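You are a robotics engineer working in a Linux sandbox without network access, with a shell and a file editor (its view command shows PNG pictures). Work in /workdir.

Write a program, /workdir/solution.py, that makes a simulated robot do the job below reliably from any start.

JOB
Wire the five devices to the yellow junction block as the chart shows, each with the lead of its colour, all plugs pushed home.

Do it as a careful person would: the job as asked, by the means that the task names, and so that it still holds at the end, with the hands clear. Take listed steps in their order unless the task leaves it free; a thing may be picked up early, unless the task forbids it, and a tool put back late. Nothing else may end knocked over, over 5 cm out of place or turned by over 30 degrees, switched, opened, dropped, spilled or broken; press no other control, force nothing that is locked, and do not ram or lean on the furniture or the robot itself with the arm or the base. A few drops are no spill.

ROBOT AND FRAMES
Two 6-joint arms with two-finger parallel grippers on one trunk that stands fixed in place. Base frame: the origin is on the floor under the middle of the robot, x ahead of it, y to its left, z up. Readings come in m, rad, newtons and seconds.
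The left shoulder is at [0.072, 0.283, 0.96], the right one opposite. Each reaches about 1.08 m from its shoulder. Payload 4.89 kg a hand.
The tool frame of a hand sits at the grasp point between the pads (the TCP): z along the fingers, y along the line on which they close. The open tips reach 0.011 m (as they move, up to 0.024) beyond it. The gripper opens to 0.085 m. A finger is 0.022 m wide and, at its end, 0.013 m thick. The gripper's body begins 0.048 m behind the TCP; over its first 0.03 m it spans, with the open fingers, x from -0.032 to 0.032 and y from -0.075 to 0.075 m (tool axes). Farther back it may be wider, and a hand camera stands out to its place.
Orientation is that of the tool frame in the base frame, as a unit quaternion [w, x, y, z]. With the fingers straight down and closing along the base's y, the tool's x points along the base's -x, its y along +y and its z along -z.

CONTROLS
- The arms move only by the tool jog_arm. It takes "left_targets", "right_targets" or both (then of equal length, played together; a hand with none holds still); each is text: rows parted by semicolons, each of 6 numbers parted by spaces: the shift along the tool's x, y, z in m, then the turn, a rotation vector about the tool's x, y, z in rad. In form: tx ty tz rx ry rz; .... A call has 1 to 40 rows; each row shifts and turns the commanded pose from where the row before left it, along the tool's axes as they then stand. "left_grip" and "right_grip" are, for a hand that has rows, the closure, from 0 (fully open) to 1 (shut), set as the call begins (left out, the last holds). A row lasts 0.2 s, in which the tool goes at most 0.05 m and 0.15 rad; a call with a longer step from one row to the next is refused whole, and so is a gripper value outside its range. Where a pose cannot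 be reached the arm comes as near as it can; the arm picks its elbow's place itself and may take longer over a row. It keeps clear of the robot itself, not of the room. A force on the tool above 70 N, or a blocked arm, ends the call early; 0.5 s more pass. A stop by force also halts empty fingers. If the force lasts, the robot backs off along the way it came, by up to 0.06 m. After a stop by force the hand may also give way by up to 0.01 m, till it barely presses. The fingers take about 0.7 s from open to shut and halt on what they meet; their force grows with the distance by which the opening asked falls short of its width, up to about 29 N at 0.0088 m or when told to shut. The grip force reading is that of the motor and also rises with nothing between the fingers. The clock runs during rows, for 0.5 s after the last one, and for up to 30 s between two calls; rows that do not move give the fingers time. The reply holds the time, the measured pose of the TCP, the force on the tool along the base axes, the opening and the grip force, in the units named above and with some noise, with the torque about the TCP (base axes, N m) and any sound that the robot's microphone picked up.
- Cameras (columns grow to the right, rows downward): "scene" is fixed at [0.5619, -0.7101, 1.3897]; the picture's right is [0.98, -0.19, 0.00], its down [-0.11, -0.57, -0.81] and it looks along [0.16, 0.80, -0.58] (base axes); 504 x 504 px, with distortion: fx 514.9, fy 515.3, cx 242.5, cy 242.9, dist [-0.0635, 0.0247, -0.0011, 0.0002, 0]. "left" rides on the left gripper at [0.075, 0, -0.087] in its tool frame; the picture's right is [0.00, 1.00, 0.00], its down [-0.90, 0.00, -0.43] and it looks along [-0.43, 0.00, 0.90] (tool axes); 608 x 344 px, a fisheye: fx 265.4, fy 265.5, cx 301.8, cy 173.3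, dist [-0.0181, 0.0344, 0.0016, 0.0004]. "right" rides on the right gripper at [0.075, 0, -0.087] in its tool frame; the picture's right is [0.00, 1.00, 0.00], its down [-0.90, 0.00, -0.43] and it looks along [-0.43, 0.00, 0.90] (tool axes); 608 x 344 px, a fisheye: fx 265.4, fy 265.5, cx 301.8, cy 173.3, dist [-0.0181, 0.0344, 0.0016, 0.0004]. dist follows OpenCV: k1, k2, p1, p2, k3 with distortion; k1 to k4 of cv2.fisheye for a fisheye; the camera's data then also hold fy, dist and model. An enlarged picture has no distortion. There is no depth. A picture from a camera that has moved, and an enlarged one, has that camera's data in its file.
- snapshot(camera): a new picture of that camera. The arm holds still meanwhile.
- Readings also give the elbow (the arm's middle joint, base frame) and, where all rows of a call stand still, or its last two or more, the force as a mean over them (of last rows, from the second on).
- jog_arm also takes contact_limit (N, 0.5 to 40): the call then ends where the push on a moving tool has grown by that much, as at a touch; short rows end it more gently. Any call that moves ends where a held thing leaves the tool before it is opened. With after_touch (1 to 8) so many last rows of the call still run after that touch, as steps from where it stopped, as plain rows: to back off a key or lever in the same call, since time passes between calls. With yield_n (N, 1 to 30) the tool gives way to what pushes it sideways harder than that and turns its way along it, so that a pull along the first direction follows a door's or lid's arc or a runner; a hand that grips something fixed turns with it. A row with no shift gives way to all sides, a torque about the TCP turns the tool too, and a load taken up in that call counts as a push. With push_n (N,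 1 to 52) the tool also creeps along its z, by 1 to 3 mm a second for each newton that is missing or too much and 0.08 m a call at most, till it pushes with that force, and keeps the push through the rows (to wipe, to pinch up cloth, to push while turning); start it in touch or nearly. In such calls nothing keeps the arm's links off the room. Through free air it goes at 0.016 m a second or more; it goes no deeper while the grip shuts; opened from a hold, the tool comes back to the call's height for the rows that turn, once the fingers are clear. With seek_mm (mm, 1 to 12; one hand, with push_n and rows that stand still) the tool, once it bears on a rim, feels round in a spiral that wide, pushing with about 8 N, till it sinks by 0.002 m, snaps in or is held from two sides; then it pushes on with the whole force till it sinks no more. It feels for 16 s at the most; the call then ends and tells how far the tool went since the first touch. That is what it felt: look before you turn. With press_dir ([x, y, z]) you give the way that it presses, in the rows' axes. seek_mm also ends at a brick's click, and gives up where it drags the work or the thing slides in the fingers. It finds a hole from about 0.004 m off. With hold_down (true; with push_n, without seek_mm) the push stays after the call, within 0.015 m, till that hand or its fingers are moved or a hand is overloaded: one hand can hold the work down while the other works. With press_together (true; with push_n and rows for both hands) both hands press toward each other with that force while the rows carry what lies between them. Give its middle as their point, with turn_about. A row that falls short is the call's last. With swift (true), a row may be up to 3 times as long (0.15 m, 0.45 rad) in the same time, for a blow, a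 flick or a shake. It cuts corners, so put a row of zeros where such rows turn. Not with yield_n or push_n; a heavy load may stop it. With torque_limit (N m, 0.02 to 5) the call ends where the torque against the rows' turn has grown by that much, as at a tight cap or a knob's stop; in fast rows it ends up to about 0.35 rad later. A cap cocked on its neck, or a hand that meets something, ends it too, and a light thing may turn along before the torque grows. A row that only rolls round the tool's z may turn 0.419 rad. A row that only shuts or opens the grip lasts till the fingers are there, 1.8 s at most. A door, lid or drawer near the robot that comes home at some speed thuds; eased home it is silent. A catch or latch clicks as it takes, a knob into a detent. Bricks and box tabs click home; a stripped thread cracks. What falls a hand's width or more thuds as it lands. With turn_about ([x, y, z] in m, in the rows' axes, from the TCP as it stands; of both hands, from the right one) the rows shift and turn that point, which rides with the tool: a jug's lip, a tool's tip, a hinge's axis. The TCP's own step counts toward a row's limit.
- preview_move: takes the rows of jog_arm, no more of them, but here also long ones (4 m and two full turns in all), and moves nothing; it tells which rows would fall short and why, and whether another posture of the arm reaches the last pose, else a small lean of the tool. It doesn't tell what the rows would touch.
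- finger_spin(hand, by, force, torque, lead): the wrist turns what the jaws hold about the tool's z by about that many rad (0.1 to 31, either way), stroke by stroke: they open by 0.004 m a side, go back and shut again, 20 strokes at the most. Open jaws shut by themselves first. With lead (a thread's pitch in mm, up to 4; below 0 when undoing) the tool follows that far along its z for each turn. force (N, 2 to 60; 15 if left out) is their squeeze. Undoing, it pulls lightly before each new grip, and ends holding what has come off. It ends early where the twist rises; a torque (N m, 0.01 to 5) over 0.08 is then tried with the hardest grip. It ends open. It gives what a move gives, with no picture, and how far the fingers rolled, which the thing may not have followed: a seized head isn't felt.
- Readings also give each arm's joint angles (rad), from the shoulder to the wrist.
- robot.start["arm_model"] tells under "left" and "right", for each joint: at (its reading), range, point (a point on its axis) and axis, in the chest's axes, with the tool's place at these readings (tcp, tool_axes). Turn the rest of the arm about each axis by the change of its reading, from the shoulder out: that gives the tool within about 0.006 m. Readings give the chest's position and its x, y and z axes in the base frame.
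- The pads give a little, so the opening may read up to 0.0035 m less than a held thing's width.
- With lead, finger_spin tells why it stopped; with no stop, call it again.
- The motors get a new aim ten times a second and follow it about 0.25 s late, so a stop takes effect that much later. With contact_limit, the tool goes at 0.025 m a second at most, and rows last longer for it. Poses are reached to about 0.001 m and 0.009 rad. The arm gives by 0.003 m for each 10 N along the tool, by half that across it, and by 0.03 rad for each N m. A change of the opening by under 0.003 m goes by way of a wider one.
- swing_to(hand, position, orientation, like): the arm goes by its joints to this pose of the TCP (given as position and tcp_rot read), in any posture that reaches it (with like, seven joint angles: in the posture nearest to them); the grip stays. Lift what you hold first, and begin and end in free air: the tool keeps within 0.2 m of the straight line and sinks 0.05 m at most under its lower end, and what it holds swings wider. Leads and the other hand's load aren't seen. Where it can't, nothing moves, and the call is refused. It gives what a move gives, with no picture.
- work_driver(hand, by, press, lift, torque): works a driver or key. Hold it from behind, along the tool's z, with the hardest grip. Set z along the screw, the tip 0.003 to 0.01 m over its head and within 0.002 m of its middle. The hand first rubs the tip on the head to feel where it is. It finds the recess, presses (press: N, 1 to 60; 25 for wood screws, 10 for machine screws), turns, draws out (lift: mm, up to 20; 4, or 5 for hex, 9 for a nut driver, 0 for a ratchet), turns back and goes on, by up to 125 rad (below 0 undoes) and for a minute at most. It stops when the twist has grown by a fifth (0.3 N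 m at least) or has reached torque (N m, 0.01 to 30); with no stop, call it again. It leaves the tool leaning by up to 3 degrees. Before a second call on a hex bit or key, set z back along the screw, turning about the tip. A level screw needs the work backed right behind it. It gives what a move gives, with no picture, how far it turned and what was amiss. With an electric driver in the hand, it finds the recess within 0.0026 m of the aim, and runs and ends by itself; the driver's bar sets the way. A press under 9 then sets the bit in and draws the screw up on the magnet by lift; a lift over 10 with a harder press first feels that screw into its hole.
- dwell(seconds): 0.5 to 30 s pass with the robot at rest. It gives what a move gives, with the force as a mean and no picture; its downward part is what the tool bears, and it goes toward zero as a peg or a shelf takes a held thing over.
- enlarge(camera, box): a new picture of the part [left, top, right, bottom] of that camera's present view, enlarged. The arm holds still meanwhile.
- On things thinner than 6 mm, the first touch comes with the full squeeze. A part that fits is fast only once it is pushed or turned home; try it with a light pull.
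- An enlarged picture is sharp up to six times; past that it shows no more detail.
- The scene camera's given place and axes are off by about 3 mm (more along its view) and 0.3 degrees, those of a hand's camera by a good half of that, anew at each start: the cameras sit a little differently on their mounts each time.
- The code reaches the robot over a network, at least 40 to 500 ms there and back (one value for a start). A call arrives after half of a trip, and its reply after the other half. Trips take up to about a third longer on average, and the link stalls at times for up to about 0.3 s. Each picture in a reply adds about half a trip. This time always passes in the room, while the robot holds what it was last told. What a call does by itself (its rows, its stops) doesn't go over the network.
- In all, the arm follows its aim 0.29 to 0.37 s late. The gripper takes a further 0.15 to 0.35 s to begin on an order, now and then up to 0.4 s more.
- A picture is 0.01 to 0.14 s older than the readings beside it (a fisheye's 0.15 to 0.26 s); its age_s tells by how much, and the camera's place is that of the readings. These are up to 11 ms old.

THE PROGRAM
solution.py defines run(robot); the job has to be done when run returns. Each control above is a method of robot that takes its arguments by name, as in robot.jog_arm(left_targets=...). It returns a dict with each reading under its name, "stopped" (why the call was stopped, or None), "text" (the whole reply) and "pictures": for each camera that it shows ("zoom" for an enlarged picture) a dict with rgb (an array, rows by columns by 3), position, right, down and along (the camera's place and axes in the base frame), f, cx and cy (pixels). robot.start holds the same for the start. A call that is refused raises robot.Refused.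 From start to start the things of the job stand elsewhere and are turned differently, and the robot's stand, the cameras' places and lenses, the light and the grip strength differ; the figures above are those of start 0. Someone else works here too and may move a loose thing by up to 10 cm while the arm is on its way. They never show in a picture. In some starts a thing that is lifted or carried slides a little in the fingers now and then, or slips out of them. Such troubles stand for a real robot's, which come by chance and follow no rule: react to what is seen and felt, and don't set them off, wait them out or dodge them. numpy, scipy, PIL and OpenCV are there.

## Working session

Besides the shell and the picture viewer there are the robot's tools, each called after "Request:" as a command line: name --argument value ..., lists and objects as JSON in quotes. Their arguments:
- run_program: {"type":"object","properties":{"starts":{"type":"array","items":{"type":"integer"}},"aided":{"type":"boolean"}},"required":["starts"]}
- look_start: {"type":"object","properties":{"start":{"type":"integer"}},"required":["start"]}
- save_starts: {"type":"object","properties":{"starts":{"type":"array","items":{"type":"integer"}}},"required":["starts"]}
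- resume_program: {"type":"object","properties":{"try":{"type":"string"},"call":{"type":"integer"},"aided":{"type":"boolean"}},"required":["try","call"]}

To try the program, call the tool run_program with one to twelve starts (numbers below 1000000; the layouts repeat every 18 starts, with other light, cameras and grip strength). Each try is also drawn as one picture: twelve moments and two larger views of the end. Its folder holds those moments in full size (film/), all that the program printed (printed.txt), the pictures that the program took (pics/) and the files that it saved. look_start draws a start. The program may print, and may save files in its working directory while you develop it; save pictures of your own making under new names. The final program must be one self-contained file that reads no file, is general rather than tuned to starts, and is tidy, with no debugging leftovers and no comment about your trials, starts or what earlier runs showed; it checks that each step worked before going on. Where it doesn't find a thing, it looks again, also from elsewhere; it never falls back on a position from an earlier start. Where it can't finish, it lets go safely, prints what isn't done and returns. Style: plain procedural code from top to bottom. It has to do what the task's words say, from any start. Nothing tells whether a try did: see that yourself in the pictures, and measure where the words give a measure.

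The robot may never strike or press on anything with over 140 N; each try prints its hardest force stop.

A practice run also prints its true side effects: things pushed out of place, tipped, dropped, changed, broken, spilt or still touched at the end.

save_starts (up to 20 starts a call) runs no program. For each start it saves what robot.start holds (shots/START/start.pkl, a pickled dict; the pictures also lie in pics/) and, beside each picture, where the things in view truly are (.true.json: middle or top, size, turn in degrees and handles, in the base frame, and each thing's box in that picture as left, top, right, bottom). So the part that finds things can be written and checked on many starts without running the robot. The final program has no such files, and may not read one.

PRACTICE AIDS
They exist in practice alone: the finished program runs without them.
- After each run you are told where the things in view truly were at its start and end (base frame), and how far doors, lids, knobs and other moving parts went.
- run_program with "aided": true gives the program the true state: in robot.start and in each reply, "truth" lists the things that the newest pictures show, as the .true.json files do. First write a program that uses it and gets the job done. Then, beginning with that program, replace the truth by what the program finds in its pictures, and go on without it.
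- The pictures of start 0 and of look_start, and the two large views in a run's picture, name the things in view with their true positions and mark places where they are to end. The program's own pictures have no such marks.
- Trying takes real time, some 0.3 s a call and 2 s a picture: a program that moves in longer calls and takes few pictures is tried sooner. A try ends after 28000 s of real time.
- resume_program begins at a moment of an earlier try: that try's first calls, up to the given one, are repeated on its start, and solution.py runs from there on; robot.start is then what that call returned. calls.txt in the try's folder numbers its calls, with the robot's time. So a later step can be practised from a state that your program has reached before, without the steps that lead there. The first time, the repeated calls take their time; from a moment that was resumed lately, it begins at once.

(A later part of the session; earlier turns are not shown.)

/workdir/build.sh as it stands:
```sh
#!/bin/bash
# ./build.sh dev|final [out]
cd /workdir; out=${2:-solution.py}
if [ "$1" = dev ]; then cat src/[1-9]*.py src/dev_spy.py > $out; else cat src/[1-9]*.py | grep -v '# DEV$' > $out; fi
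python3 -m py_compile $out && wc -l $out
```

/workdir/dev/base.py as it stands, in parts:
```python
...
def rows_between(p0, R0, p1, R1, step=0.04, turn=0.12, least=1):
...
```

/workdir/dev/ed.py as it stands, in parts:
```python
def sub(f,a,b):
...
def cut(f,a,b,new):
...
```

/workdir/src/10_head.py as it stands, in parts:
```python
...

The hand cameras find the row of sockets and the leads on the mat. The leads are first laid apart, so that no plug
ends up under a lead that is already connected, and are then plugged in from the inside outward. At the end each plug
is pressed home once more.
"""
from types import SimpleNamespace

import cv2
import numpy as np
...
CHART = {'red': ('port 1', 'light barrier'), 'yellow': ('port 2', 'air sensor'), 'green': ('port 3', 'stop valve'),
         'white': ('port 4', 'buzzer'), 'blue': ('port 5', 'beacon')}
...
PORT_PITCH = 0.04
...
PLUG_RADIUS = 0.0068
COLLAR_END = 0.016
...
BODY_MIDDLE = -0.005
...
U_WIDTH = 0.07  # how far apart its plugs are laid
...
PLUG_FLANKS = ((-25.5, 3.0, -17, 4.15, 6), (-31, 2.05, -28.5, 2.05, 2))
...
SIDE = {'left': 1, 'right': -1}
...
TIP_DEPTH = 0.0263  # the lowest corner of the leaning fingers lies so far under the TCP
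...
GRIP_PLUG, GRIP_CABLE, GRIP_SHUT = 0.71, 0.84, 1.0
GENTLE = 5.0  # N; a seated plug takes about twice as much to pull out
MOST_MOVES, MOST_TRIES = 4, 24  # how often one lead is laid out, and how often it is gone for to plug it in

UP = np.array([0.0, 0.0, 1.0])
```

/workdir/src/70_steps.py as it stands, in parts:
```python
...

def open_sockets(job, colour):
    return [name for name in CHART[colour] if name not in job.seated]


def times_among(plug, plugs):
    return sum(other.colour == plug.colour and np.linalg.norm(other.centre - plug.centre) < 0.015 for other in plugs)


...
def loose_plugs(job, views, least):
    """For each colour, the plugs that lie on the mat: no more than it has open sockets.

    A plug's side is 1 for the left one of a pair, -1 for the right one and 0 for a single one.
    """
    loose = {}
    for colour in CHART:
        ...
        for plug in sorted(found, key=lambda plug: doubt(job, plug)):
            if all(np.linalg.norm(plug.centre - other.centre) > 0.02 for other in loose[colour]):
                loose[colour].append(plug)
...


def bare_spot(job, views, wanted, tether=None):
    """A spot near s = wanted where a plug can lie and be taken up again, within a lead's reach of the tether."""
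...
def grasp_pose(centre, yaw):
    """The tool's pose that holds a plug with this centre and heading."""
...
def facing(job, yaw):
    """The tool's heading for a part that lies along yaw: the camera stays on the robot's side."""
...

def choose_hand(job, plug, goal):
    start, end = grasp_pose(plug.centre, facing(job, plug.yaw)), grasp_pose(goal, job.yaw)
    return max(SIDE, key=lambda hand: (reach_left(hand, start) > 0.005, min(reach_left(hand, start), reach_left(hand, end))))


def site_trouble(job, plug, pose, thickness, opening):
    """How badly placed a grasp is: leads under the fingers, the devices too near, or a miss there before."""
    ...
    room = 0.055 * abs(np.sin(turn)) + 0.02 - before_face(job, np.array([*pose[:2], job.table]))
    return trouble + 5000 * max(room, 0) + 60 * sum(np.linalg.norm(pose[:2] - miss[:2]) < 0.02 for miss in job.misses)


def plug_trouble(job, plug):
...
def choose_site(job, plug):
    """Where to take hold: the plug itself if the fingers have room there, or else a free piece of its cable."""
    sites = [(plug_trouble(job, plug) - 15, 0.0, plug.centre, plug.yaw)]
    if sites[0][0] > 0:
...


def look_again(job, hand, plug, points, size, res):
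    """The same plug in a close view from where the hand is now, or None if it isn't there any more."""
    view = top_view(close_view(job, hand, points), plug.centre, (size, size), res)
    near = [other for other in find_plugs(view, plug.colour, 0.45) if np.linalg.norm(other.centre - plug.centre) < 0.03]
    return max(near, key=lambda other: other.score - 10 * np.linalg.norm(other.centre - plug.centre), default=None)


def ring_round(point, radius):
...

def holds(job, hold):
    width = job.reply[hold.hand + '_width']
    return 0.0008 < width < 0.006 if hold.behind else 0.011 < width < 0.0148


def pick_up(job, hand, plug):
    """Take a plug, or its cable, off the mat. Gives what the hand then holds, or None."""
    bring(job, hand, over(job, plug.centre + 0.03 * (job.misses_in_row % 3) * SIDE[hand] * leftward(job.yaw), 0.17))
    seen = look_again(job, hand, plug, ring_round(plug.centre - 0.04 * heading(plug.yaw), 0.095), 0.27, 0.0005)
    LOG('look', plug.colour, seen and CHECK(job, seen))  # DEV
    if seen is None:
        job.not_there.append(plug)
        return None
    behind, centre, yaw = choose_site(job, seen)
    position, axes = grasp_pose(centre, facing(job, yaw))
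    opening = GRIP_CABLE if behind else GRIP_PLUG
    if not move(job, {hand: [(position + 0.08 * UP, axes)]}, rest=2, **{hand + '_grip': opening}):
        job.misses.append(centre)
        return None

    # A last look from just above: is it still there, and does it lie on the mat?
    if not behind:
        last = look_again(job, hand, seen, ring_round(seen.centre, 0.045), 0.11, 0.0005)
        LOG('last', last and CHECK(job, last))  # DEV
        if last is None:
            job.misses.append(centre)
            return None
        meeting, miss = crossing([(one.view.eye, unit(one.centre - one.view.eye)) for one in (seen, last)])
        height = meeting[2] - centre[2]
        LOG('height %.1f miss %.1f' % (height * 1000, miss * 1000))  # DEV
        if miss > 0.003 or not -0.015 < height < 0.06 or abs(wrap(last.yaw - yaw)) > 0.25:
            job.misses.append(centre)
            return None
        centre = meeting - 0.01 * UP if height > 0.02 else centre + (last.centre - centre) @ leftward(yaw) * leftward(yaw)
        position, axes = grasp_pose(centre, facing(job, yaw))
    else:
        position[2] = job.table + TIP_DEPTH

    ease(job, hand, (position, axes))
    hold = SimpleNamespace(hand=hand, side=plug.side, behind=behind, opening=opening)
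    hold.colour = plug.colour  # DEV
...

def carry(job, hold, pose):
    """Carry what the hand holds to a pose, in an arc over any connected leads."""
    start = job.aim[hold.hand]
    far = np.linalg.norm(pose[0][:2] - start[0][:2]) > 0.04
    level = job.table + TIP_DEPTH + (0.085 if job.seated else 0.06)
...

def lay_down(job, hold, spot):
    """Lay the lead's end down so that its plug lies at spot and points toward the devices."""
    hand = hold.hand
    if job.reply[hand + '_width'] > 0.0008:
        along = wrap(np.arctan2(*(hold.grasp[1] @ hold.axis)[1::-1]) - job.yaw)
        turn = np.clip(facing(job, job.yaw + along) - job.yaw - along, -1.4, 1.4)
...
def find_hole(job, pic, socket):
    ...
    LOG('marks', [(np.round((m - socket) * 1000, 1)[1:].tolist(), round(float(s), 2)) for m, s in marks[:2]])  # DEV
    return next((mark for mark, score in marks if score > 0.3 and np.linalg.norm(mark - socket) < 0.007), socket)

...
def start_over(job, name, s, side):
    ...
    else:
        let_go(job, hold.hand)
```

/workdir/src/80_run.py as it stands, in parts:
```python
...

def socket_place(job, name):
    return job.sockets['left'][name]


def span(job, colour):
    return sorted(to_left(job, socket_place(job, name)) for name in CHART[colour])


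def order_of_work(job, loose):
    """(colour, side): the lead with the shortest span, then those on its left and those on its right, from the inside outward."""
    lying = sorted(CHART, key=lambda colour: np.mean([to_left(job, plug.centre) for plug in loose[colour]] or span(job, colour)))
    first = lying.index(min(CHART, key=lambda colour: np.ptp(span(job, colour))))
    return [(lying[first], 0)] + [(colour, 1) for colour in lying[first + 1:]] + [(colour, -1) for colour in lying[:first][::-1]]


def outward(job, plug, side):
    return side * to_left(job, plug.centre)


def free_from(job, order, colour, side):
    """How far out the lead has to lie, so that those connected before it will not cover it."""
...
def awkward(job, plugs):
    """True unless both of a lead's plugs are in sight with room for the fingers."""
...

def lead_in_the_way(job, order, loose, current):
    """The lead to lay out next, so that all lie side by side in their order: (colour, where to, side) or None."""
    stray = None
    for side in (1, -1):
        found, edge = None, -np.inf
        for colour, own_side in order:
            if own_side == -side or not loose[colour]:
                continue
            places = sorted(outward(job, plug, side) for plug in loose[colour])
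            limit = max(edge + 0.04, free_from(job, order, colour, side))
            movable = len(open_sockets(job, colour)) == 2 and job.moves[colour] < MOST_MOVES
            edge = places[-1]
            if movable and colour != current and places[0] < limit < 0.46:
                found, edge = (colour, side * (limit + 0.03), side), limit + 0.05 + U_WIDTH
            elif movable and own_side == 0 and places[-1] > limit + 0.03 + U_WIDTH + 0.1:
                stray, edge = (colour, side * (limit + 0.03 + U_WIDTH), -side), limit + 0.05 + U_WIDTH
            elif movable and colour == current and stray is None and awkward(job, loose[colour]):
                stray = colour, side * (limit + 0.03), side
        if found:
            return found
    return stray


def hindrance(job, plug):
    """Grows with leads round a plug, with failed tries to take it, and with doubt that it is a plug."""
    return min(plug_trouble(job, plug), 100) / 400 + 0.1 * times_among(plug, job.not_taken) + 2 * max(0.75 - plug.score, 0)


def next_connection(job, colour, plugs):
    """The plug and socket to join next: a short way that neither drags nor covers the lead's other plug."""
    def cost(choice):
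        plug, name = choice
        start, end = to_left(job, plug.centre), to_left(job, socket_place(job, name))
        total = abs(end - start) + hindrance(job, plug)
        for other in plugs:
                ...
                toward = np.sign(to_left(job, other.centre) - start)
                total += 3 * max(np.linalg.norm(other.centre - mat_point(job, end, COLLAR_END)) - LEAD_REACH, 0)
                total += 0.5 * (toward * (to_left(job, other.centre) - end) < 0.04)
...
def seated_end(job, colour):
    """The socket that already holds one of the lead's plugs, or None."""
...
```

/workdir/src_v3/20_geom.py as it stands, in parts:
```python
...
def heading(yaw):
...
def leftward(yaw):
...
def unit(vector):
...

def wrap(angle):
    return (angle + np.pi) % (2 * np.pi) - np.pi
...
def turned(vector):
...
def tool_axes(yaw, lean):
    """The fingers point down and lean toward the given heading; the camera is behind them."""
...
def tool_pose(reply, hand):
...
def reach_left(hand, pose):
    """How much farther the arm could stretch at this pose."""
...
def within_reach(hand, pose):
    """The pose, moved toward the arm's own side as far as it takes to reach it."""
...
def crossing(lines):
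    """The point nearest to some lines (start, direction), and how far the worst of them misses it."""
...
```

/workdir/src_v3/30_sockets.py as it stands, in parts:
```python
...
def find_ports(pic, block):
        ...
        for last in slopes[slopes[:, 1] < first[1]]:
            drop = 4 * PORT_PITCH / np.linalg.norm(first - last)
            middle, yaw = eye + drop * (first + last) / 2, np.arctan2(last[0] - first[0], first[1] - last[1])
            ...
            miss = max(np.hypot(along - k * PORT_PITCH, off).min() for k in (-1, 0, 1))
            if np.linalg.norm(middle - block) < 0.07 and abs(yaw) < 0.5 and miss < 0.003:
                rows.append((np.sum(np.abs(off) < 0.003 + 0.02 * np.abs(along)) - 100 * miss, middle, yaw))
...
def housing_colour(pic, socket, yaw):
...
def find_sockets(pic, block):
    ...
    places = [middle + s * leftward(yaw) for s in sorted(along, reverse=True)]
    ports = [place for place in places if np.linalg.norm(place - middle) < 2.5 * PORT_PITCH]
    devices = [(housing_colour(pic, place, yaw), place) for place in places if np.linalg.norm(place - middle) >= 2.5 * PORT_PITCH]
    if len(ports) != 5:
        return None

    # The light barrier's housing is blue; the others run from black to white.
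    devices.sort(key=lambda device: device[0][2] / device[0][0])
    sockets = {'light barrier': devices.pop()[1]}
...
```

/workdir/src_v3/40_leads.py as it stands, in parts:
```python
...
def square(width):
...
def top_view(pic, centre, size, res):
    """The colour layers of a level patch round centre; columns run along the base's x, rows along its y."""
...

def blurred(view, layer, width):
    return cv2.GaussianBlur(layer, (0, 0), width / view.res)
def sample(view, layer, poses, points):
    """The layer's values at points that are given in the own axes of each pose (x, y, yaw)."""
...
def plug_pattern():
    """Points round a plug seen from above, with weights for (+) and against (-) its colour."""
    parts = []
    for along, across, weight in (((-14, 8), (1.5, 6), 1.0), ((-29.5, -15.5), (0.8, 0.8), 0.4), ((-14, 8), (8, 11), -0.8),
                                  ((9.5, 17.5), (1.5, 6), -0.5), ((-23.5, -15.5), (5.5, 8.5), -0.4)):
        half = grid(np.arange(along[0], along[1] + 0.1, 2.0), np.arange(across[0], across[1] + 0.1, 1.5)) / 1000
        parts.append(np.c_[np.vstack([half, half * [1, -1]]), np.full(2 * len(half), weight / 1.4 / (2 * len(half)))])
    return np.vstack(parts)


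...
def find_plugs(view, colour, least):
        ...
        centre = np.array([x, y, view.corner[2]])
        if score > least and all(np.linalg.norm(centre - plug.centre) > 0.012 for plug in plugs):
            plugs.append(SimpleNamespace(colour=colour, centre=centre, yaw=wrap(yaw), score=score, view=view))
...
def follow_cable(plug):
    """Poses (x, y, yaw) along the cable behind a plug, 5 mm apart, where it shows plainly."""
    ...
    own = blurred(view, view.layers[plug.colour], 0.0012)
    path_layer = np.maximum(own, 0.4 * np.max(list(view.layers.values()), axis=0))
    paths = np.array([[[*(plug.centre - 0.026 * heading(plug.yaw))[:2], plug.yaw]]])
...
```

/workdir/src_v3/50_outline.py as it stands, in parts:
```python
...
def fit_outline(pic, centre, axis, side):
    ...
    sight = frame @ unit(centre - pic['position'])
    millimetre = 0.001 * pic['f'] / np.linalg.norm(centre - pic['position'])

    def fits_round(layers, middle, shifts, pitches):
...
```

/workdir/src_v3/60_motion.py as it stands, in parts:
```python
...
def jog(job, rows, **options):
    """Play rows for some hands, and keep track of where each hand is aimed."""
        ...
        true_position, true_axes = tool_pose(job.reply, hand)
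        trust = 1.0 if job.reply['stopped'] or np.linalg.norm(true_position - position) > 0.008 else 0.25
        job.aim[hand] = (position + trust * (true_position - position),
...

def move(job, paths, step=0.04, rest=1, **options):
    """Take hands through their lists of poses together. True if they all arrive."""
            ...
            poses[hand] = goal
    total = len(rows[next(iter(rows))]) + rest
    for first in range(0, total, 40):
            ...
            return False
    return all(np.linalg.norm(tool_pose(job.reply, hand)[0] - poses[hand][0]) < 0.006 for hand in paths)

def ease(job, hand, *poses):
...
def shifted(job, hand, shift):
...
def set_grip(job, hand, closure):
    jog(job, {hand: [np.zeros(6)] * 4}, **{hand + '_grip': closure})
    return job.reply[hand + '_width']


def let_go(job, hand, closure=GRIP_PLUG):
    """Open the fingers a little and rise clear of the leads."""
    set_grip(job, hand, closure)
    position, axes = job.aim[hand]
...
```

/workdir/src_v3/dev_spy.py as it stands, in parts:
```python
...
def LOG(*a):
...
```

```bash
cd /workdir && cat dev/ov.py | head -30; grep -n "^t=\|^sites\|>>>" runs/019_start10/log.txt | sed -n 12,40p | cut -c1-330; python3 dev/ov.py 019_start10:left:160:480
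```

```text
"""ov.py run side t0 t1 : cropped overview pictures at the first-attempt place"""
import sys; sys.path.insert(0,'/workdir/dev')
from at import pictures
import cv2,numpy as np
ims=[]
for spec in sys.argv[1:]:
    run,kind,t0,t1=spec.split(':'); last=-99
    for n,t,f in pictures(run)[0]:
        if float(t0)<=t<=float(t1) and f.endswith(kind+'.png'):
            if t-last>12:
                im=cv2.imread(f)[:240,0:500] if kind=='left' else cv2.imread(f)[:240,108:608]
                im=im.copy(); cv2.putText(im,'%s t%.0f'%(run.split('start')[1],t),(3,15),0,0.5,(0,255,255),1); ims.append(im)
            last=t
while len(ims)%3: ims.append(ims[0]*0)
cv2.imwrite('/tmp/a.png',np.vstack([np.hstack(ims[i:i+3]) for i in range(0,len(ims),3)]))
66:sites [(-15, 0.0)]
81:t=167 red {'r': ['0.129/0.115/5 s0.90', '0.049/0.098/4 s0.85'], 'y': ['-0.244/0.105/24 s0.89', '-0.327/0.067/22 s0.81'], 'g': ['0.303/0.069/31 s0.88', '0.380/0.116/32 s0.89'], 'w': [], 'b': []}
82:>>> park red 0.05>0.21
84:sites [(-15, 0.0)]
97:t=232 red {'r': ['0.285/0.143/12 s0.91', '0.212/0.082/15 s0.90'], 'y': ['-0.245/0.105/23 s0.89', '-0.328/0.067/22 s0.80'], 'g': ['0.303/0.068/30 s0.89', '0.380/0.116/30 s0.89'], 'w': [], 'b': []}
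98:>>> park red 0.29>0.21
100:sites [(58, 0.0), (7, 0.036), (8, 0.041), (9, 0.046), (10, 0.051), (11, 0.056), (12, 0.061), (13, 0.066), (15, 0.071), (32, 0.076), (39, 0.081), (69, 0.086)]
111:t=292 red {'r': ['0.221/0.130/0 s0.90', '0.268/0.085/-19 s0.89'], 'y': ['-0.245/0.106/23 s0.89', '-0.327/0.068/23 s0.81'], 'g': ['0.303/0.072/31 s0.89', '0.379/0.117/31 s0.89'], 'w': [], 'b': []}
112:>>> park red 0.22>0.21
114:sites [(-15, 0.0)]
127:t=355 red {'r': ['0.286/0.141/10 s0.91', '0.211/0.082/14 s0.90'], 'y': ['-0.246/0.105/23 s0.89', '-0.328/0.068/22 s0.82'], 'g': ['0.303/0.071/31 s0.89', '0.378/0.116/32 s0.89'], 'w': [], 'b': []}
128:>>> park red 0.29>0.21
130:sites [(59, 0.0), (7, 0.036), (8, 0.041), (9, 0.046), (10, 0.051), (11, 0.056), (12, 0.061), (13, 0.066), (14, 0.071), (19, 0.076), (38, 0.081), (42, 0.086)]
141:t=416 red {'r': ['0.221/0.127/0 s0.91', '0.269/0.085/-19 s0.90'], 'y': ['-0.245/0.106/23 s0.89', '-0.328/0.068/22 s0.81'], 'g': ['0.305/0.074/34 s0.88', '0.380/0.117/31 s0.89'], 'w': [], 'b': []}
142:>>> join red 0.22 port 1
144:sites [(-15, 0.0)]
159:t=457 red {'r': ['0.272/0.077/40 s0.90'], 'y': ['-0.243/0.104/24 s0.89', '-0.325/0.067/23 s0.82'], 'g': ['0.305/0.073/34 s0.87', '0.380/0.116/31 s0.89'], 'w': [], 'b': []}
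160:>>> join red 0.27 light barrier
162:sites [(119, 0.0), (7, 0.036), (8, 0.041), (9, 0.046), (10, 0.051), (11, 0.056), (12, 0.061), (13, 0.066), (14, 0.071), (15, 0.076), (16, 0.081), (17, 0.086), (18, 0.091), (24, 0.096), (67, 0.101), (86, 0.106), (89, 0.111), (87, 0.116)]
167:>>>   relay 0.036 False True
172:t=487 red {'r': ['0.222/0.062/19 s0.90'], 'y': ['-0.245/0.105/23 s0.89', '-0.327/0.068/22 s0.83'], 'g': ['0.304/0.074/34 s0.88', '0.379/0.117/32 s0.89'], 'w': [], 'b': []}
173:>>> join red 0.22 light barrier
175:sites [(-15, 0.0)]
190:t=525 green {'r': [], 'y': ['-0.245/0.105/23 s0.89', '-0.327/0.068/22 s0.81'], 'g': ['0.305/0.074/34 s0.89', '0.380/0.116/32 s0.89'], 'w': [], 'b': []}
191:>>> park green 0.38>0.35
193:sites [(-15, 0.0)]
206:t=588 green {'r': [], 'y': ['-0.246/0.104/23 s0.89', '-0.329/0.067/22 s0.82'], 'g': ['0.347/0.139/-15 s0.91', '0.425/0.083/-16 s0.89'], 'w': [], 'b': []}
207:>>> join green 0.35 stop valve
209:sites [(-15, 0.0)]
```

View /tmp/a.png

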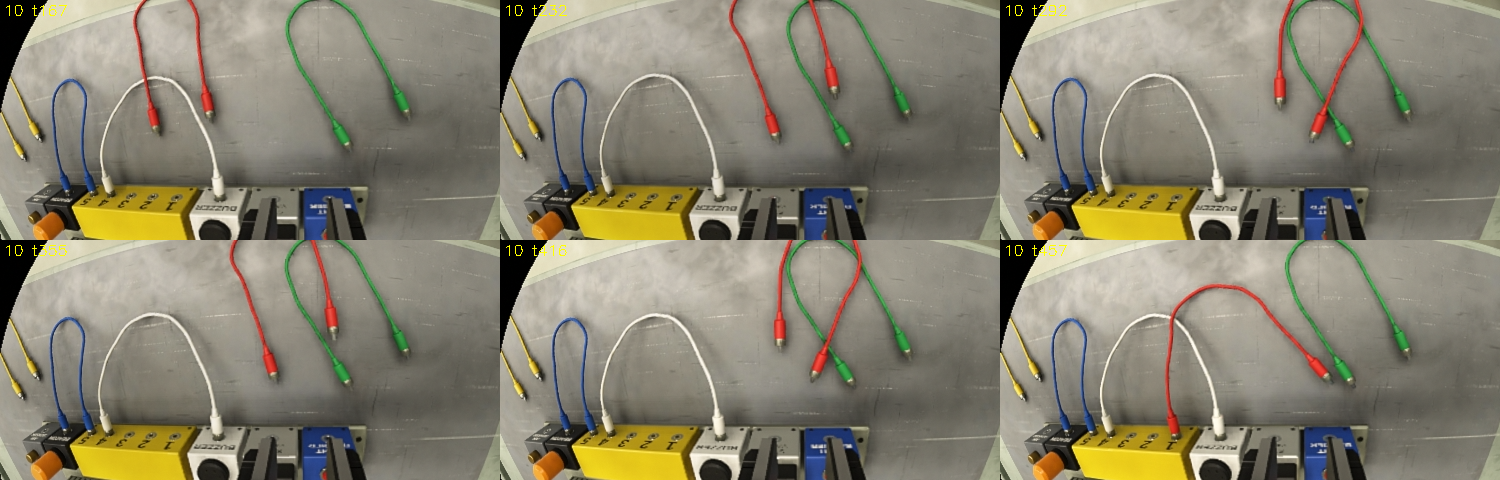

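```bash
cd /workdir && for f in src/[1-9]*.py; do grep -v '# DEV$' $f | awk -v f=$f 'length>120{print f": "length": "$0}'; done | wc -l; for f in src/[1-9]*.py; do grep -v '# DEV$' $f | awk -v f=$f 'length>120{print substr(f,5,2)": "length": "$0}'; done
```

```text
35
10: 127: # The edges of a plug in mm: arcs (place, radius, from and to which angle, points) and flanks (place and radius twice, points).
30: 122:     count, _, stats, middles = cv2.connectedComponentsWithStats(cv2.morphologyEx(yellow, cv2.MORPH_OPEN, np.ones((3, 3))))
30: 130:     devices = [(housing_colour(pic, place, yaw), place) for place in places if np.linalg.norm(place - middle) >= 2.5 * PORT_PITCH]
40: 129:     white = np.minimum((light - shadow) / (0.3 * shadow + 5), (light - around + 4) / np.clip(255 - around, 6, 0.55 * around + 6))
40: 122:     for along, across, weight in (((-14, 8), (1.5, 6), 1.0), ((-29.5, -15.5), (0.8, 0.8), 0.4), ((-14, 8), (8, 11), -0.8),
40: 125:     peaks = (bulk == cv2.dilate(bulk, square(0.012 / view.res))) & (bulk > 0.4) & (bulk - blurred(view, layer, 0.012) > 0.13)
50: 126:     change = np.array([np.linalg.norm(gx * np.cos(a) + gy * np.sin(a), axis=2) for a in np.arange(8) * np.pi / 8], np.float32)
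50: 126:     return sum(cv2.remap(layers[k], pixels[:, across == k], None, cv2.INTER_LINEAR).sum(1) for k in set(across)) / len(points)
50: 129:     score, best = max((fits_round(sharp, fit, (steps, steps[2:7], steps), np.arange(-2, 3) * 0.0125)[0] for _, fit in rough[:6]),
60: 124:         count = 1 + int(max(max(np.linalg.norm(shifts[hand]) / step, np.linalg.norm(turns[hand]) / 0.12) for hand in paths))
60: 122:             rows[hand] += [np.r_[(poses[hand][1] @ turned(turns[hand] * k / count)).T @ shifts[hand], turns[hand]] / count
60: 122:     left, top = np.clip((pixels.min(0) + pixels.max(0) - size) / 2, 0, [columns - size, rows - size]).astype(int).tolist()
60: 133:     return move(job, {other: [within_reach(hand, pose) if other == hand else rest_pose(other)] for other in SIDE}, rest=2, **options)
70: 125:     for x, y, z, lean in ((0.62, 0.0, 1.02, 0.6), (0.55, 0.0, 1.08, 0.6), (0.6, 0.12, 1.05, 0.45), (0.6, -0.12, 1.05, 0.45)):
70: 135:             if found and all(np.linalg.norm(found[0][name] - known[name]) < 0.015 for known in job.sockets.values() for name in known):
70: 135:     aside, back, height = ((0, 0.095, 0.245), (-0.09, 0.07, 0.2), (0.09, 0.11, 0.2), (0, 0.15, 0.28), (-0.15, 0.05, 0.24))[attempt % 5]
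70: 131:     move(job, {hand: [within_reach(hand, (mat_point(job, s, back, height), tool_axes(job.yaw, 0)))] for hand, s in places.items()},
70: 132:     return [top_view(snapshot(job, hand), mat_point(job, s, 0.135, PLUG_RADIUS), (0.29, 0.64), 0.001) for hand, s in places.items()]
70: 141:     return before_face(job, plug.centre) > 0.01 and all(np.linalg.norm(np.cross(centre - plug.view.eye, sight)) > 0.014 for centre in seated)
70: 141:     taken = np.array([1 - sample(view, view.seen * (1 - np.max(list(view.layers.values()), axis=0)), poses, room).mean(1) for view in views])
70: 125:     return max(SIDE, key=lambda hand: (reach_left(hand, start) > 0.005, min(reach_left(hand, start), reach_left(hand, end))))
70: 124:     return site_trouble(job, plug, np.array([*(plug.centre + BODY_MIDDLE * heading(plug.yaw))[:2], plug.yaw]), 0.014, 0.025)
70: 134:         sites += [(site_trouble(job, plug, pose, 0.005, 0.014) + 200 * behind, behind, np.array([*pose[:2], plug.centre[2]]), pose[2])
70: 122:         centre = meeting - 0.01 * UP if height > 0.02 else centre + (last.centre - centre) @ leftward(yaw) * leftward(yaw)
70: 121:     arc = [(np.array([*position[:2], max(level, position[2])]), axes) for position, axes in (start, pose)] if far else []
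70: 136:         if not carry(job, hold, (position, axes)) and job.aim[hand][0][2] > position[2] + 0.005 and job.reply[hand + '_width'] > 0.0008:
80: 130:     """(colour, side): the lead with the shortest span, then those on its left and those on its right, from the inside outward."""
80: 129:     lying = sorted(CHART, key=lambda colour: np.mean([to_left(job, plug.centre) for plug in loose[colour]] or span(job, colour)))
80: 129:     return [(lying[first], 0)] + [(colour, 1) for colour in lying[first + 1:]] + [(colour, -1) for colour in lying[:first][::-1]]
80: 123:     return min(plug_trouble(job, plug), 100) / 400 + 0.1 * times_among(plug, job.not_taken) + 2 * max(0.75 - plug.score, 0)
80: 121:     """Lay a lead out from s outward, taking it by its outer plug if that can be had. True if the hand got hold of it."""
80: 123:         lay_down(job, hold, bare_spot(job, views, to_left(job, job.aim[hold.hand][0]), other and job.seated[other].centre))
80: 133:     job = SimpleNamespace(robot=robot, reply=robot.start, aim={hand: tool_pose(robot.start, hand) for hand in SIDE}, last_picture={},
80: 133:                           sockets={}, seated={}, pop_heard=False, not_there=[], not_taken=[], misses=[], misses_in_row=0, setbacks=0,
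80: 126:     undone = ['%s lead to %s' % (colour, name) for colour, names in CHART.items() for name in names if name not in job.seated]
```

```bash
cd /workdir && cat > /tmp/e2.py <<'EOF'
exec(open('/workdir/dev/ed.py').read())
# head
sub('10_head.py', '''The hand cameras find the row of sockets and the leads on the mat. The leads are first laid apart, so that no plug
ends up under a lead that is already connected, and are then plugged in from the inside outward. At the end each plug
is pressed home once more.
"""''', '''The hand cameras find the row of sockets and the leads on the mat. The leads are first laid apart, so that no plug
ends up under a lead that is already connected, and are then plugged in from the inside outward. At the end each plug
is pressed home once more.

A pose is (position, axes) in the base frame. A place on the mat is given by s, to the left of the block's middle, and
back, before the sockets' face. A side is 1 for left and -1 for right.
"""''')
sub('10_head.py', '''# The edges of a plug in mm: arcs (place, radius, from and to which angle, points) and flanks (place and radius twice, points).
PLUG_ARCS = ((-14.75, 6.9, 75, 145, 8), (-14.75, 6.9, 215, 285, 8), (-14.55, 6.75, -65, 65, 12),
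             (6.85, 6.8, -60, 60, 18), (10.2, 6.65, -55, 55, 8), (16.3, 6.65, -60, 60, 12))
PLUG_FLANKS''', '''# The round edges of a plug: place and radius in mm, first and last angle in degrees, number of points.
PLUG_ARCS = ((-14.75, 6.9, 75, 145, 8), (-14.75, 6.9, 215, 285, 8), (-14.55, 6.75, -65, 65, 12),
             (6.85, 6.8, -60, 60, 18), (10.2, 6.65, -55, 55, 8), (16.3, 6.65, -60, 60, 12))
# Its straight edges: place and radius in mm at either end, number of points.
PLUG_FLANKS''')
sub('10_head.py', '''MOST_MOVES, MOST_TRIES = 4, 24  # how often one lead is laid out, and how often it is gone for to plug it in
''', '''
# How often one lead is laid out, and gone for to plug it in, at the most.
MOST_MOVES, MOST_TRIES = 4, 24
''')
sub('20_geom.py', '''def wrap(angle):''', '''def distance(one, other):
    return np.linalg.norm(one - other)


def wrap(angle):''')
# sockets
sub('30_sockets.py', '''    count, _, stats, middles = cv2.connectedComponentsWithStats(cv2.morphologyEx(yellow, cv2.MORPH_OPEN, np.ones((3, 3))))
''', '''    yellow = cv2.morphologyEx(yellow, cv2.MORPH_OPEN, np.ones((3, 3)))
    count, _, stats, middles = cv2.connectedComponentsWithStats(yellow)
''')
sub('30_sockets.py', "if np.linalg.norm(middle - block) < 0.07", "if distance(middle, block) < 0.07")
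sub('30_sockets.py', "drop = 4 * PORT_PITCH / np.linalg.norm(first - last)", "drop = 4 * PORT_PITCH / distance(first, last)")
sub('30_sockets.py', '''    ports = [place for place in places if np.linalg.norm(place - middle) < 2.5 * PORT_PITCH]
    devices = [(housing_colour(pic, place, yaw), place) for place in places if np.linalg.norm(place - middle) >= 2.5 * PORT_PITCH]
    if len(ports) != 5:
        return None

    # The light barrier's housing is blue; the others run from black to white.
''', '''    ports = [place for place in places if distance(place, middle) < 2.5 * PORT_PITCH]
    others = [place for place in places if distance(place, middle) >= 2.5 * PORT_PITCH]
    if len(ports) != 5:
        return None

    # The light barrier's housing is blue; the others run from black to white.
    devices = [(housing_colour(pic, place, yaw), place) for place in others]
''')
# leads
sub('40_leads.py', '''    white = np.minimum((light - shadow) / (0.3 * shadow + 5), (light - around + 4) / np.clip(255 - around, 6, 0.55 * around + 6))
    white = np.clip(2 * white - 0.5, 0, 1) * (vivid < 0.3) * (sum(layers.values()) < 0.3)
''', '''    over_shadow = (light - shadow) / (0.3 * shadow + 5)
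    over_mat = (light - around + 4) / np.clip(255 - around, 6, 0.55 * around + 6)
    white = np.clip(2 * np.minimum(over_shadow, over_mat) - 0.5, 0, 1) * (vivid < 0.3) * (sum(layers.values()) < 0.3)
''')
sub('40_leads.py', '''    parts = []
    for along, across, weight in (((-14, 8), (1.5, 6), 1.0), ((-29.5, -15.5), (0.8, 0.8), 0.4), ((-14, 8), (8, 11), -0.8),
                                  ((9.5, 17.5), (1.5, 6), -0.5), ((-23.5, -15.5), (5.5, 8.5), -0.4)):
''', '''    parts = []
    for along, across, weight in (((-14, 8), (1.5, 6), 1.0),  # the body
                                  ((-29.5, -15.5), (0.8, 0.8), 0.4),  # the boot
                                  ((-14, 8), (8, 11), -0.8),  # beside the body
                                  ((9.5, 17.5), (1.5, 6), -0.5),  # the steel collar
                                  ((-23.5, -15.5), (5.5, 8.5), -0.4)):  # beside the boot
''')
sub('40_leads.py', '''    peaks = (bulk == cv2.dilate(bulk, square(0.012 / view.res))) & (bulk > 0.4) & (bulk - blurred(view, layer, 0.012) > 0.13)
''', '''    thick = (bulk > 0.4) & (bulk - blurred(view, layer, 0.012) > 0.13)
    peaks = thick & (bulk == cv2.dilate(bulk, square(0.012 / view.res)))
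''')
sub('40_leads.py', "all(np.linalg.norm(centre - plug.centre) > 0.012 for", "all(distance(centre, plug.centre) > 0.012 for")
# outline
sub('50_outline.py', '''    change = np.array([np.linalg.norm(gx * np.cos(a) + gy * np.sin(a), axis=2) for a in np.arange(8) * np.pi / 8], np.float32)
''', '''    angles = np.arange(8) * np.pi / 8
    change = np.array([np.linalg.norm(gx * np.cos(angle) + gy * np.sin(angle), axis=2) for angle in angles], np.float32)
''')
sub('50_outline.py', '''    return sum(cv2.remap(layers[k], pixels[:, across == k], None, cv2.INTER_LINEAR).sum(1) for k in set(across)) / len(points)
''', '''    total = sum(cv2.remap(layers[k], pixels[:, across == k], None, cv2.INTER_LINEAR).sum(1) for k in set(across))
    return total / len(points)
''')
sub('50_outline.py', '''    score, best = max((fits_round(sharp, fit, (steps, steps[2:7], steps), np.arange(-2, 3) * 0.0125)[0] for _, fit in rough[:6]),
                      key=lambda fit: fit[0])
''', '''    fine = [fits_round(sharp, fit, (steps, steps[2:7], steps), np.arange(-2, 3) * 0.0125)[0] for _, fit in rough[:6]]
    score, best = max(fine, key=lambda fit: fit[0])
''')
sub('50_outline.py', "np.linalg.norm(centre - pic['position'])", "distance(centre, pic['position'])")
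# motion
sub('60_motion.py', "np.linalg.norm(true_position - position) > 0.008", "distance(true_position, position) > 0.008")
cut('60_motion.py', 'def move(', '    total = len(rows', '''def rows_between(start, goal, count):
    """So many equal rows that take the tool straight from one pose to another."""
    turn = Rotation.from_matrix(start[1].T @ goal[1]).as_rotvec()
    return [np.r_[(goal[0] - start[0]) @ start[1] @ turned(turn * k / count), turn] / count for k in range(count)]


def rows_needed(start, goal, step):
    turn = Rotation.from_matrix(start[1].T @ goal[1]).magnitude()
    return 1 + int(max(distance(start[0], goal[0]) / step, turn / 0.12))


def move(job, paths, step=0.04, rest=1, **options):
    """Take hands through their lists of poses together. True if they all arrive."""
    rows = {hand: [] for hand in paths}
    poses = {hand: job.aim[hand] for hand in paths}
    for goals in zip(*paths.values()):
        count = max(rows_needed(poses[hand], goal, step) for hand, goal in zip(paths, goals))
        for hand, goal in zip(paths, goals):
            rows[hand] += rows_between(poses[hand], goal, count)
            poses[hand] = goal
''')
sub('60_motion.py', "np.linalg.norm(tool_pose(job.reply, hand)[0] - poses[hand][0]) < 0.006", "distance(tool_pose(job.reply, hand)[0], poses[hand][0]) < 0.006")
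sub('60_motion.py', '''    left, top = np.clip((pixels.min(0) + pixels.max(0) - size) / 2, 0, [columns - size, rows - size]).astype(int).tolist()
''', '''    corner = (pixels.min(0) + pixels.max(0) - size) / 2
    left, top = np.clip(corner, 0, [columns - size, rows - size]).astype(int).tolist()
''')
sub('60_motion.py', '''    return move(job, {other: [within_reach(hand, pose) if other == hand else rest_pose(other)] for other in SIDE}, rest=2, **options)
''', '''    paths = {other: [rest_pose(other)] for other in SIDE}
    paths[hand] = [within_reach(hand, pose)]
    return move(job, paths, rest=2, **options)
''')
sub('60_motion.py', '''    jog(job, {hand: [np.zeros(6)] * 4}, **{hand + '_grip': closure})
    return job.reply[hand + '_width']
''', '''    jog(job, {hand: [np.zeros(6)] * 4}, **{hand + '_grip': closure})


def is_empty(job, hand):
    """True if the shut fingers have nothing between them."""
    return job.reply[hand + '_width'] <= 0.0008
''')
# steps
sub('70_steps.py', '''    for x, y, z, lean in ((0.62, 0.0, 1.02, 0.6), (0.55, 0.0, 1.08, 0.6), (0.6, 0.12, 1.05, 0.45), (0.6, -0.12, 1.05, 0.45)):
''', '''    viewpoints = (0.62, 0.0, 1.02, 0.6), (0.55, 0.0, 1.08, 0.6), (0.6, 0.12, 1.05, 0.45), (0.6, -0.12, 1.05, 0.45)
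    for x, y, z, lean in viewpoints:
''')
sub('70_steps.py', '''            if found and all(np.linalg.norm(found[0][name] - known[name]) < 0.015 for known in job.sockets.values() for name in known):
                job.sockets[hand] = found[0]
                yaws.append(found[1])
''', '''            if found is None:
                continue
            sockets, yaw = found
            if all(distance(sockets[name], known[name]) < 0.015 for known in job.sockets.values() for name in known):
                job.sockets[hand] = sockets
                yaws.append(yaw)
''')
cut('70_steps.py', "    aside, back, height = ((0, 0.095", "\n\ndef open_sockets", '''    viewpoints = (0, 0.095, 0.245), (-0.09, 0.07, 0.2), (0.09, 0.11, 0.2), (0, 0.15, 0.28), (-0.15, 0.05, 0.24)
    aside, back, height = viewpoints[attempt % len(viewpoints)]
    places, axes = {'left': 0.25 + aside, 'right': -0.13 + aside}, tool_axes(job.yaw, 0)
    move(job, {hand: [within_reach(hand, (mat_point(job, s, back, height), axes))] for hand, s in places.items()},
         rest=2, left_grip=GRIP_PLUG, right_grip=GRIP_PLUG)
    return [top_view(snapshot(job, hand), mat_point(job, s, 0.135, PLUG_RADIUS), (0.29, 0.64), 0.001)
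            for hand, s in places.items()]
''')
sub('70_steps.py', "np.linalg.norm(other.centre - plug.centre) < 0.015 for", "distance(other.centre, plug.centre) < 0.015 for")
sub('70_steps.py', '''    return before_face(job, plug.centre) > 0.01 and all(np.linalg.norm(np.cross(centre - plug.view.eye, sight)) > 0.014 for centre in seated)
''', '''    in_line = any(np.linalg.norm(np.cross(centre - plug.view.eye, sight)) < 0.014 for centre in seated)
    return before_face(job, plug.centre) > 0.01 and not in_line
''')
sub('70_steps.py', "all(np.linalg.norm(plug.centre - other.centre) > 0.02 for", "all(distance(plug.centre, other.centre) > 0.02 for")
sub('70_steps.py', '''    """For each colour, the plugs that lie on the mat: no more than it has open sockets.

    A plug's side is 1 for the left one of a pair, -1 for the right one and 0 for a single one.
    """
''', '''    """For each colour, the plugs on the mat, no more than it has open sockets, each with its side of the pair."""
''')
sub('70_steps.py', '''    taken = np.array([1 - sample(view, view.seen * (1 - np.max(list(view.layers.values()), axis=0)), poses, room).mean(1) for view in views])
''', '''    taken = np.array([1 - sample(view, view.seen * (1 - any_lead(view)), poses, room).mean(1) for view in views])
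''')
sub('40_leads.py', "0.4 * np.max(list(view.layers.values()), axis=0))", "0.4 * any_lead(view))")
sub('40_leads.py', '''def blurred(''', '''def any_lead(view):
    return np.max(list(view.layers.values()), axis=0)


def blurred(''')
sub('70_steps.py', '''def choose_hand(job, plug, goal):
    start, end = grasp_pose(plug.centre, facing(job, plug.yaw)), grasp_pose(goal, job.yaw)
    return max(SIDE, key=lambda hand: (reach_left(hand, start) > 0.005, min(reach_left(hand, start), reach_left(hand, end))))
''', '''def choose_hand(job, plug, goal):
    """The hand that reaches the plug, and has the most to spare there and at the goal."""
    poses = grasp_pose(plug.centre, facing(job, plug.yaw)), grasp_pose(goal, job.yaw)
    spare = {hand: [reach_left(hand, pose) for pose in poses] for hand in SIDE}
    return max(SIDE, key=lambda hand: (spare[hand][0] > 0.005, min(spare[hand])))
''')
sub('70_steps.py', "sum(np.linalg.norm(pose[:2] - miss[:2]) < 0.02 for", "sum(distance(pose[:2], miss[:2]) < 0.02 for")
sub('70_steps.py', '''    return site_trouble(job, plug, np.array([*(plug.centre + BODY_MIDDLE * heading(plug.yaw))[:2], plug.yaw]), 0.014, 0.025)
''', '''    x, y, _ = plug.centre + BODY_MIDDLE * heading(plug.yaw)
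    return site_trouble(job, plug, np.array([x, y, plug.yaw]), 0.014, 0.025)
''')
sub('70_steps.py', '''    """Where to take hold: the plug itself if the fingers have room there, or else a free piece of its cable."""
''', '''    """Where to take hold, as (how far behind the plug, point, yaw): the plug, or else a free piece of its cable."""
''')
sub('70_steps.py', '''        sites += [(site_trouble(job, plug, pose, 0.005, 0.014) + 200 * behind, behind, np.array([*pose[:2], plug.centre[2]]), pose[2])
                  for behind, pose in follow_cable(plug)]
''', '''        for behind, pose in follow_cable(plug):
            trouble = site_trouble(job, plug, pose, 0.005, 0.014) + 200 * behind
            sites.append((trouble, behind, np.array([*pose[:2], plug.centre[2]]), pose[2]))
''')
sub('70_steps.py', "if np.linalg.norm(other.centre - plug.centre) < 0.03]", "if distance(other.centre, plug.centre) < 0.03]")
sub('70_steps.py', "10 * np.linalg.norm(other.centre - plug.centre), default", "10 * distance(other.centre, plug.centre), default")
cut('70_steps.py', 'def holds(', 'def carry(', '''def holds(job, hold):
    """True if the fingers' opening is that of the plug or cable that they are meant to hold."""
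    width = job.reply[hold.hand + '_width']
    return 0.0008 < width < 0.006 if hold.behind else 0.011 < width < 0.0148


def last_look(job, hand, plug):
    """From just above a plug, the centre at which to grasp it, or None if it has moved since it was seen."""
    last = look_again(job, hand, plug, ring_round(plug.centre, 0.045), 0.11, 0.0005)
    LOG('last', last and CHECK(job, last))  # DEV
    if last is None:
        return None
    meeting, miss = crossing([(one.view.eye, unit(one.centre - one.view.eye)) for one in (plug, last)])
    height = meeting[2] - plug.centre[2]
    LOG('height %.1f miss %.1f' % (height * 1000, miss * 1000))  # DEV
    if miss > 0.003 or not -0.015 < height < 0.06 or abs(wrap(last.yaw - plug.yaw)) > 0.25:
        return None
    if height > 0.02:  # it rests on another lead
        return meeting - 0.01 * UP
    across = leftward(plug.yaw)
    return plug.centre + (last.centre - plug.centre) @ across * across


def grasp(job, hold, plug, centre, yaw):
    """Come down on a plug or its cable, shut the fingers and note how it lies in them. True if they hold it."""
    hand = hold.hand
    position, axes = grasp_pose(centre, facing(job, yaw))
    if not move(job, {hand: [(position + 0.08 * UP, axes)]}, rest=2, **{hand + '_grip': hold.opening}):
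        return False
    if hold.behind:
        position[2] = job.table + TIP_DEPTH
    else:
        centre = last_look(job, hand, plug)
        if centre is None:
            return False
        position, axes = grasp_pose(centre, facing(job, yaw))
    ease(job, hand, (position, axes))
    if job.reply[hand + '_position'][2] < position[2] + 0.005:
        set_grip(job, hand, GRIP_SHUT)
    position, axes = hold.grasp = tool_pose(job.reply, hand)
    hold.centre = (centre - position) @ axes * [1, 0, 1]
    hold.axis = heading(yaw) @ axes * [1, 0, 1]
    hold.backward = facing(job, yaw) != wrap(yaw)
    return holds(job, hold)


def pick_up(job, hand, plug):
    """Take a plug, or its cable, off the mat. Gives what the hand then holds, or None."""
    aside = 0.03 * (job.misses_in_row % 3) * SIDE[hand] * leftward(job.yaw)
    bring(job, hand, over(job, plug.centre + aside, 0.17))
    seen = look_again(job, hand, plug, ring_round(plug.centre - 0.04 * heading(plug.yaw), 0.095), 0.27, 0.0005)
    LOG('look', plug.colour, seen and CHECK(job, seen))  # DEV
    if seen is None:
        job.not_there.append(plug)
        return None
    behind, centre, yaw = choose_site(job, seen)
    hold = SimpleNamespace(hand=hand, side=plug.side, behind=behind, opening=GRIP_CABLE if behind else GRIP_PLUG)
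    hold.colour = plug.colour  # DEV
    if not grasp(job, hold, seen, centre, yaw):
        job.misses.append(centre)
    elif ease(job, hand, shifted(job, hand, 0.06 * UP)) and holds(job, hold):
        return hold
    elif holds(job, hold):  # it is caught on something
        job.misses.append(centre)
        ease(job, hand, hold.grasp)
    let_go(job, hand, hold.opening)
    return None


''')
cut('70_steps.py', "    start = job.aim[hold.hand]\n    far", "def lay_down", '''    start, arc = job.aim[hold.hand], []
    if distance(pose[0][:2], start[0][:2]) > 0.04:
        level = job.table + TIP_DEPTH + (0.085 if job.seated else 0.06)
        arc = [(np.array([x, y, max(level, z)]), axes) for (x, y, z), axes in (start, pose)]
    return ease(job, hold.hand, *arc, pose) and holds(job, hold)


''')
sub('70_steps.py', "    if job.reply[hand + '_width'] > 0.0008:\n", "    if not is_empty(job, hand):\n")
sub('70_steps.py', '''        if not carry(job, hold, (position, axes)) and job.aim[hand][0][2] > position[2] + 0.005 and job.reply[hand + '_width'] > 0.0008:
            ease(job, hand, shifted(job, hand, (position[2] - job.aim[hand][0][2]) * UP))
''', '''        carry(job, hold, (position, axes))
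        too_high = job.aim[hand][0][2] - position[2]
        if too_high > 0.005 and not is_empty(job, hand):
            ease(job, hand, shifted(job, hand, -too_high * UP))
''')
sub('70_steps.py', "np.linalg.norm(mark - socket) < 0.007", "distance(mark, socket) < 0.007")
sub('70_steps.py', '''    else:
        let_go(job, hold.hand)
''', '''    else:
        let_go(job, hold.hand)

''')
# plan
cut('80_run.py', 'def socket_place', 'def outward', '''def socket_place(job, name):
    return job.sockets['left'][name]


def span(job, colour):
    """The s of a lead's two sockets."""
    return sorted(to_left(job, socket_place(job, name)) for name in CHART[colour])


def order_of_work(job, loose):
    """(colour, side): first the lead with the shortest span, then those left and right of it from the inside out."""
    places = {colour: [to_left(job, plug.centre) for plug in loose[colour]] or span(job, colour) for colour in CHART}
    lying = sorted(CHART, key=lambda colour: np.mean(places[colour]))
    first = lying.index(min(CHART, key=lambda colour: np.ptp(span(job, colour))))
    left, right = lying[first + 1:], lying[:first][::-1]
    return [(lying[first], 0)] + [(colour, 1) for colour in left] + [(colour, -1) for colour in right]


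''')
cut('80_run.py', 'def lead_in_the_way', 'def next_connection', '''def lead_in_the_way(job, order, loose, current):
    """The lead to lay out next, so that all lie side by side in their order: (colour, where to, side) or None.

    The outermost lead that lies too far in comes first, then the current one if it lies far off or awkwardly.
    """
    badly_placed = None
    for side in (1, -1):
        too_far_in, edge = None, -np.inf
        for colour, own_side in order:
            if own_side == -side or not loose[colour]:
                continue
            places = sorted(outward(job, plug, side) for plug in loose[colour])
            limit = max(edge + 0.04, free_from(job, order, colour, side))
            lane, edge = limit + 0.03, places[-1]
            if seated_end(job, colour) or job.moves[colour] >= MOST_MOVES:
                continue
            if colour != current and places[0] < limit < 0.46:
                too_far_in, edge = (colour, side * lane, side), lane + U_WIDTH + 0.02
            elif own_side == 0 and places[-1] > lane + U_WIDTH + 0.1:
                badly_placed, edge = (colour, side * (lane + U_WIDTH), -side), lane + U_WIDTH + 0.02
            elif colour == current and badly_placed is None and awkward(job, loose[colour]):
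                badly_placed = colour, side * lane, side
        if too_far_in:
            return too_far_in
    return badly_placed


def hindrance(job, plug):
    """Grows with leads round a plug, with failed tries to take it, and with doubt that it is a plug."""
    trouble = min(plug_trouble(job, plug), 100)
    return trouble / 400 + 0.1 * times_among(plug, job.not_taken) + 2 * max(0.75 - plug.score, 0)


''')
sub('80_run.py', "np.linalg.norm(other.centre - mat_point(job, end, COLLAR_END))", "distance(other.centre, mat_point(job, end, COLLAR_END))")
sub('80_run.py', '''"""Lay a lead out from s outward, taking it by its outer plug if that can be had. True if the hand got hold of it."""''',
 '''"""Lay a lead out from s outward, by its outer plug if that can be had. True if the hand got hold of it."""''')
sub('80_run.py', '''        lay_down(job, hold, bare_spot(job, views, to_left(job, job.aim[hold.hand][0]), other and job.seated[other].centre))
''', '''        tether = job.seated[other].centre if other else None
        lay_down(job, hold, bare_spot(job, views, to_left(job, job.aim[hold.hand][0]), tether))
''')
cut('80_run.py', "    job = SimpleNamespace(robot=robot", "    try:", '''    job = SimpleNamespace(
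        robot=robot, reply=robot.start, last_picture={},
        aim={hand: tool_pose(robot.start, hand) for hand in SIDE},
        sockets={},  # by hand and name, as that hand's camera sees them
        seated={},  # by socket, how its plug was put in
        not_there=[], not_taken=[], misses=[],  # plugs not found again, plugs not got, places of failed grasps
        misses_in_row=0, setbacks=0, pop_heard=False,
        moves=dict.fromkeys(CHART, 0), tries=dict.fromkeys(CHART, 0))
''')
sub('80_run.py', '''    undone = ['%s lead to %s' % (colour, name) for colour, names in CHART.items() for name in names if name not in job.seated]
''', '''    undone = ['%s lead to %s' % (colour, name) for colour in CHART for name in open_sockets(job, colour)]
''')
EOF
python3 /tmp/e2.py && ./build.sh final /tmp/final.py && awk 'length>120{print FILENAME": "FNR": "length": "$0}' /tmp/final.py; grep -n "set_grip(" /tmp/final.py; grep -n "linalg.norm" /tmp/final.py
```

```text
1128 /tmp/final.py
492:def set_grip(job, hand, closure):
503:    set_grip(job, hand, closure)
763:        set_grip(job, hand, GRIP_SHUT)
905:        set_grip(job, hand, GRIP_SHUT)
1124:            set_grip(job, hand, GRIP_PLUG)
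67:    return vector / np.linalg.norm(vector)
71:    return np.linalg.norm(one - other)
99:    return ARM_REACH - np.linalg.norm(position - WRIST_LENGTH * axes[:, 2] - ARM_ROOT * [1, SIDE[hand], 1])
138:    return point, max(np.linalg.norm(m @ (point - start)) for m, (start, _) in zip(across, lines))
376:    change = np.array([np.linalg.norm(gx * np.cos(angle) + gy * np.sin(angle), axis=2) for angle in angles], np.float32)
639:    in_line = any(np.linalg.norm(np.cross(centre - plug.view.eye, sight)) < 0.014 for centre in seated)
669:        cost += 10 * np.maximum(np.linalg.norm(spots - tether, axis=1) - LEAD_REACH, 0)
```

```bash
cd /workdir && ./build.sh dev
```

```text
1193 solution.py
```

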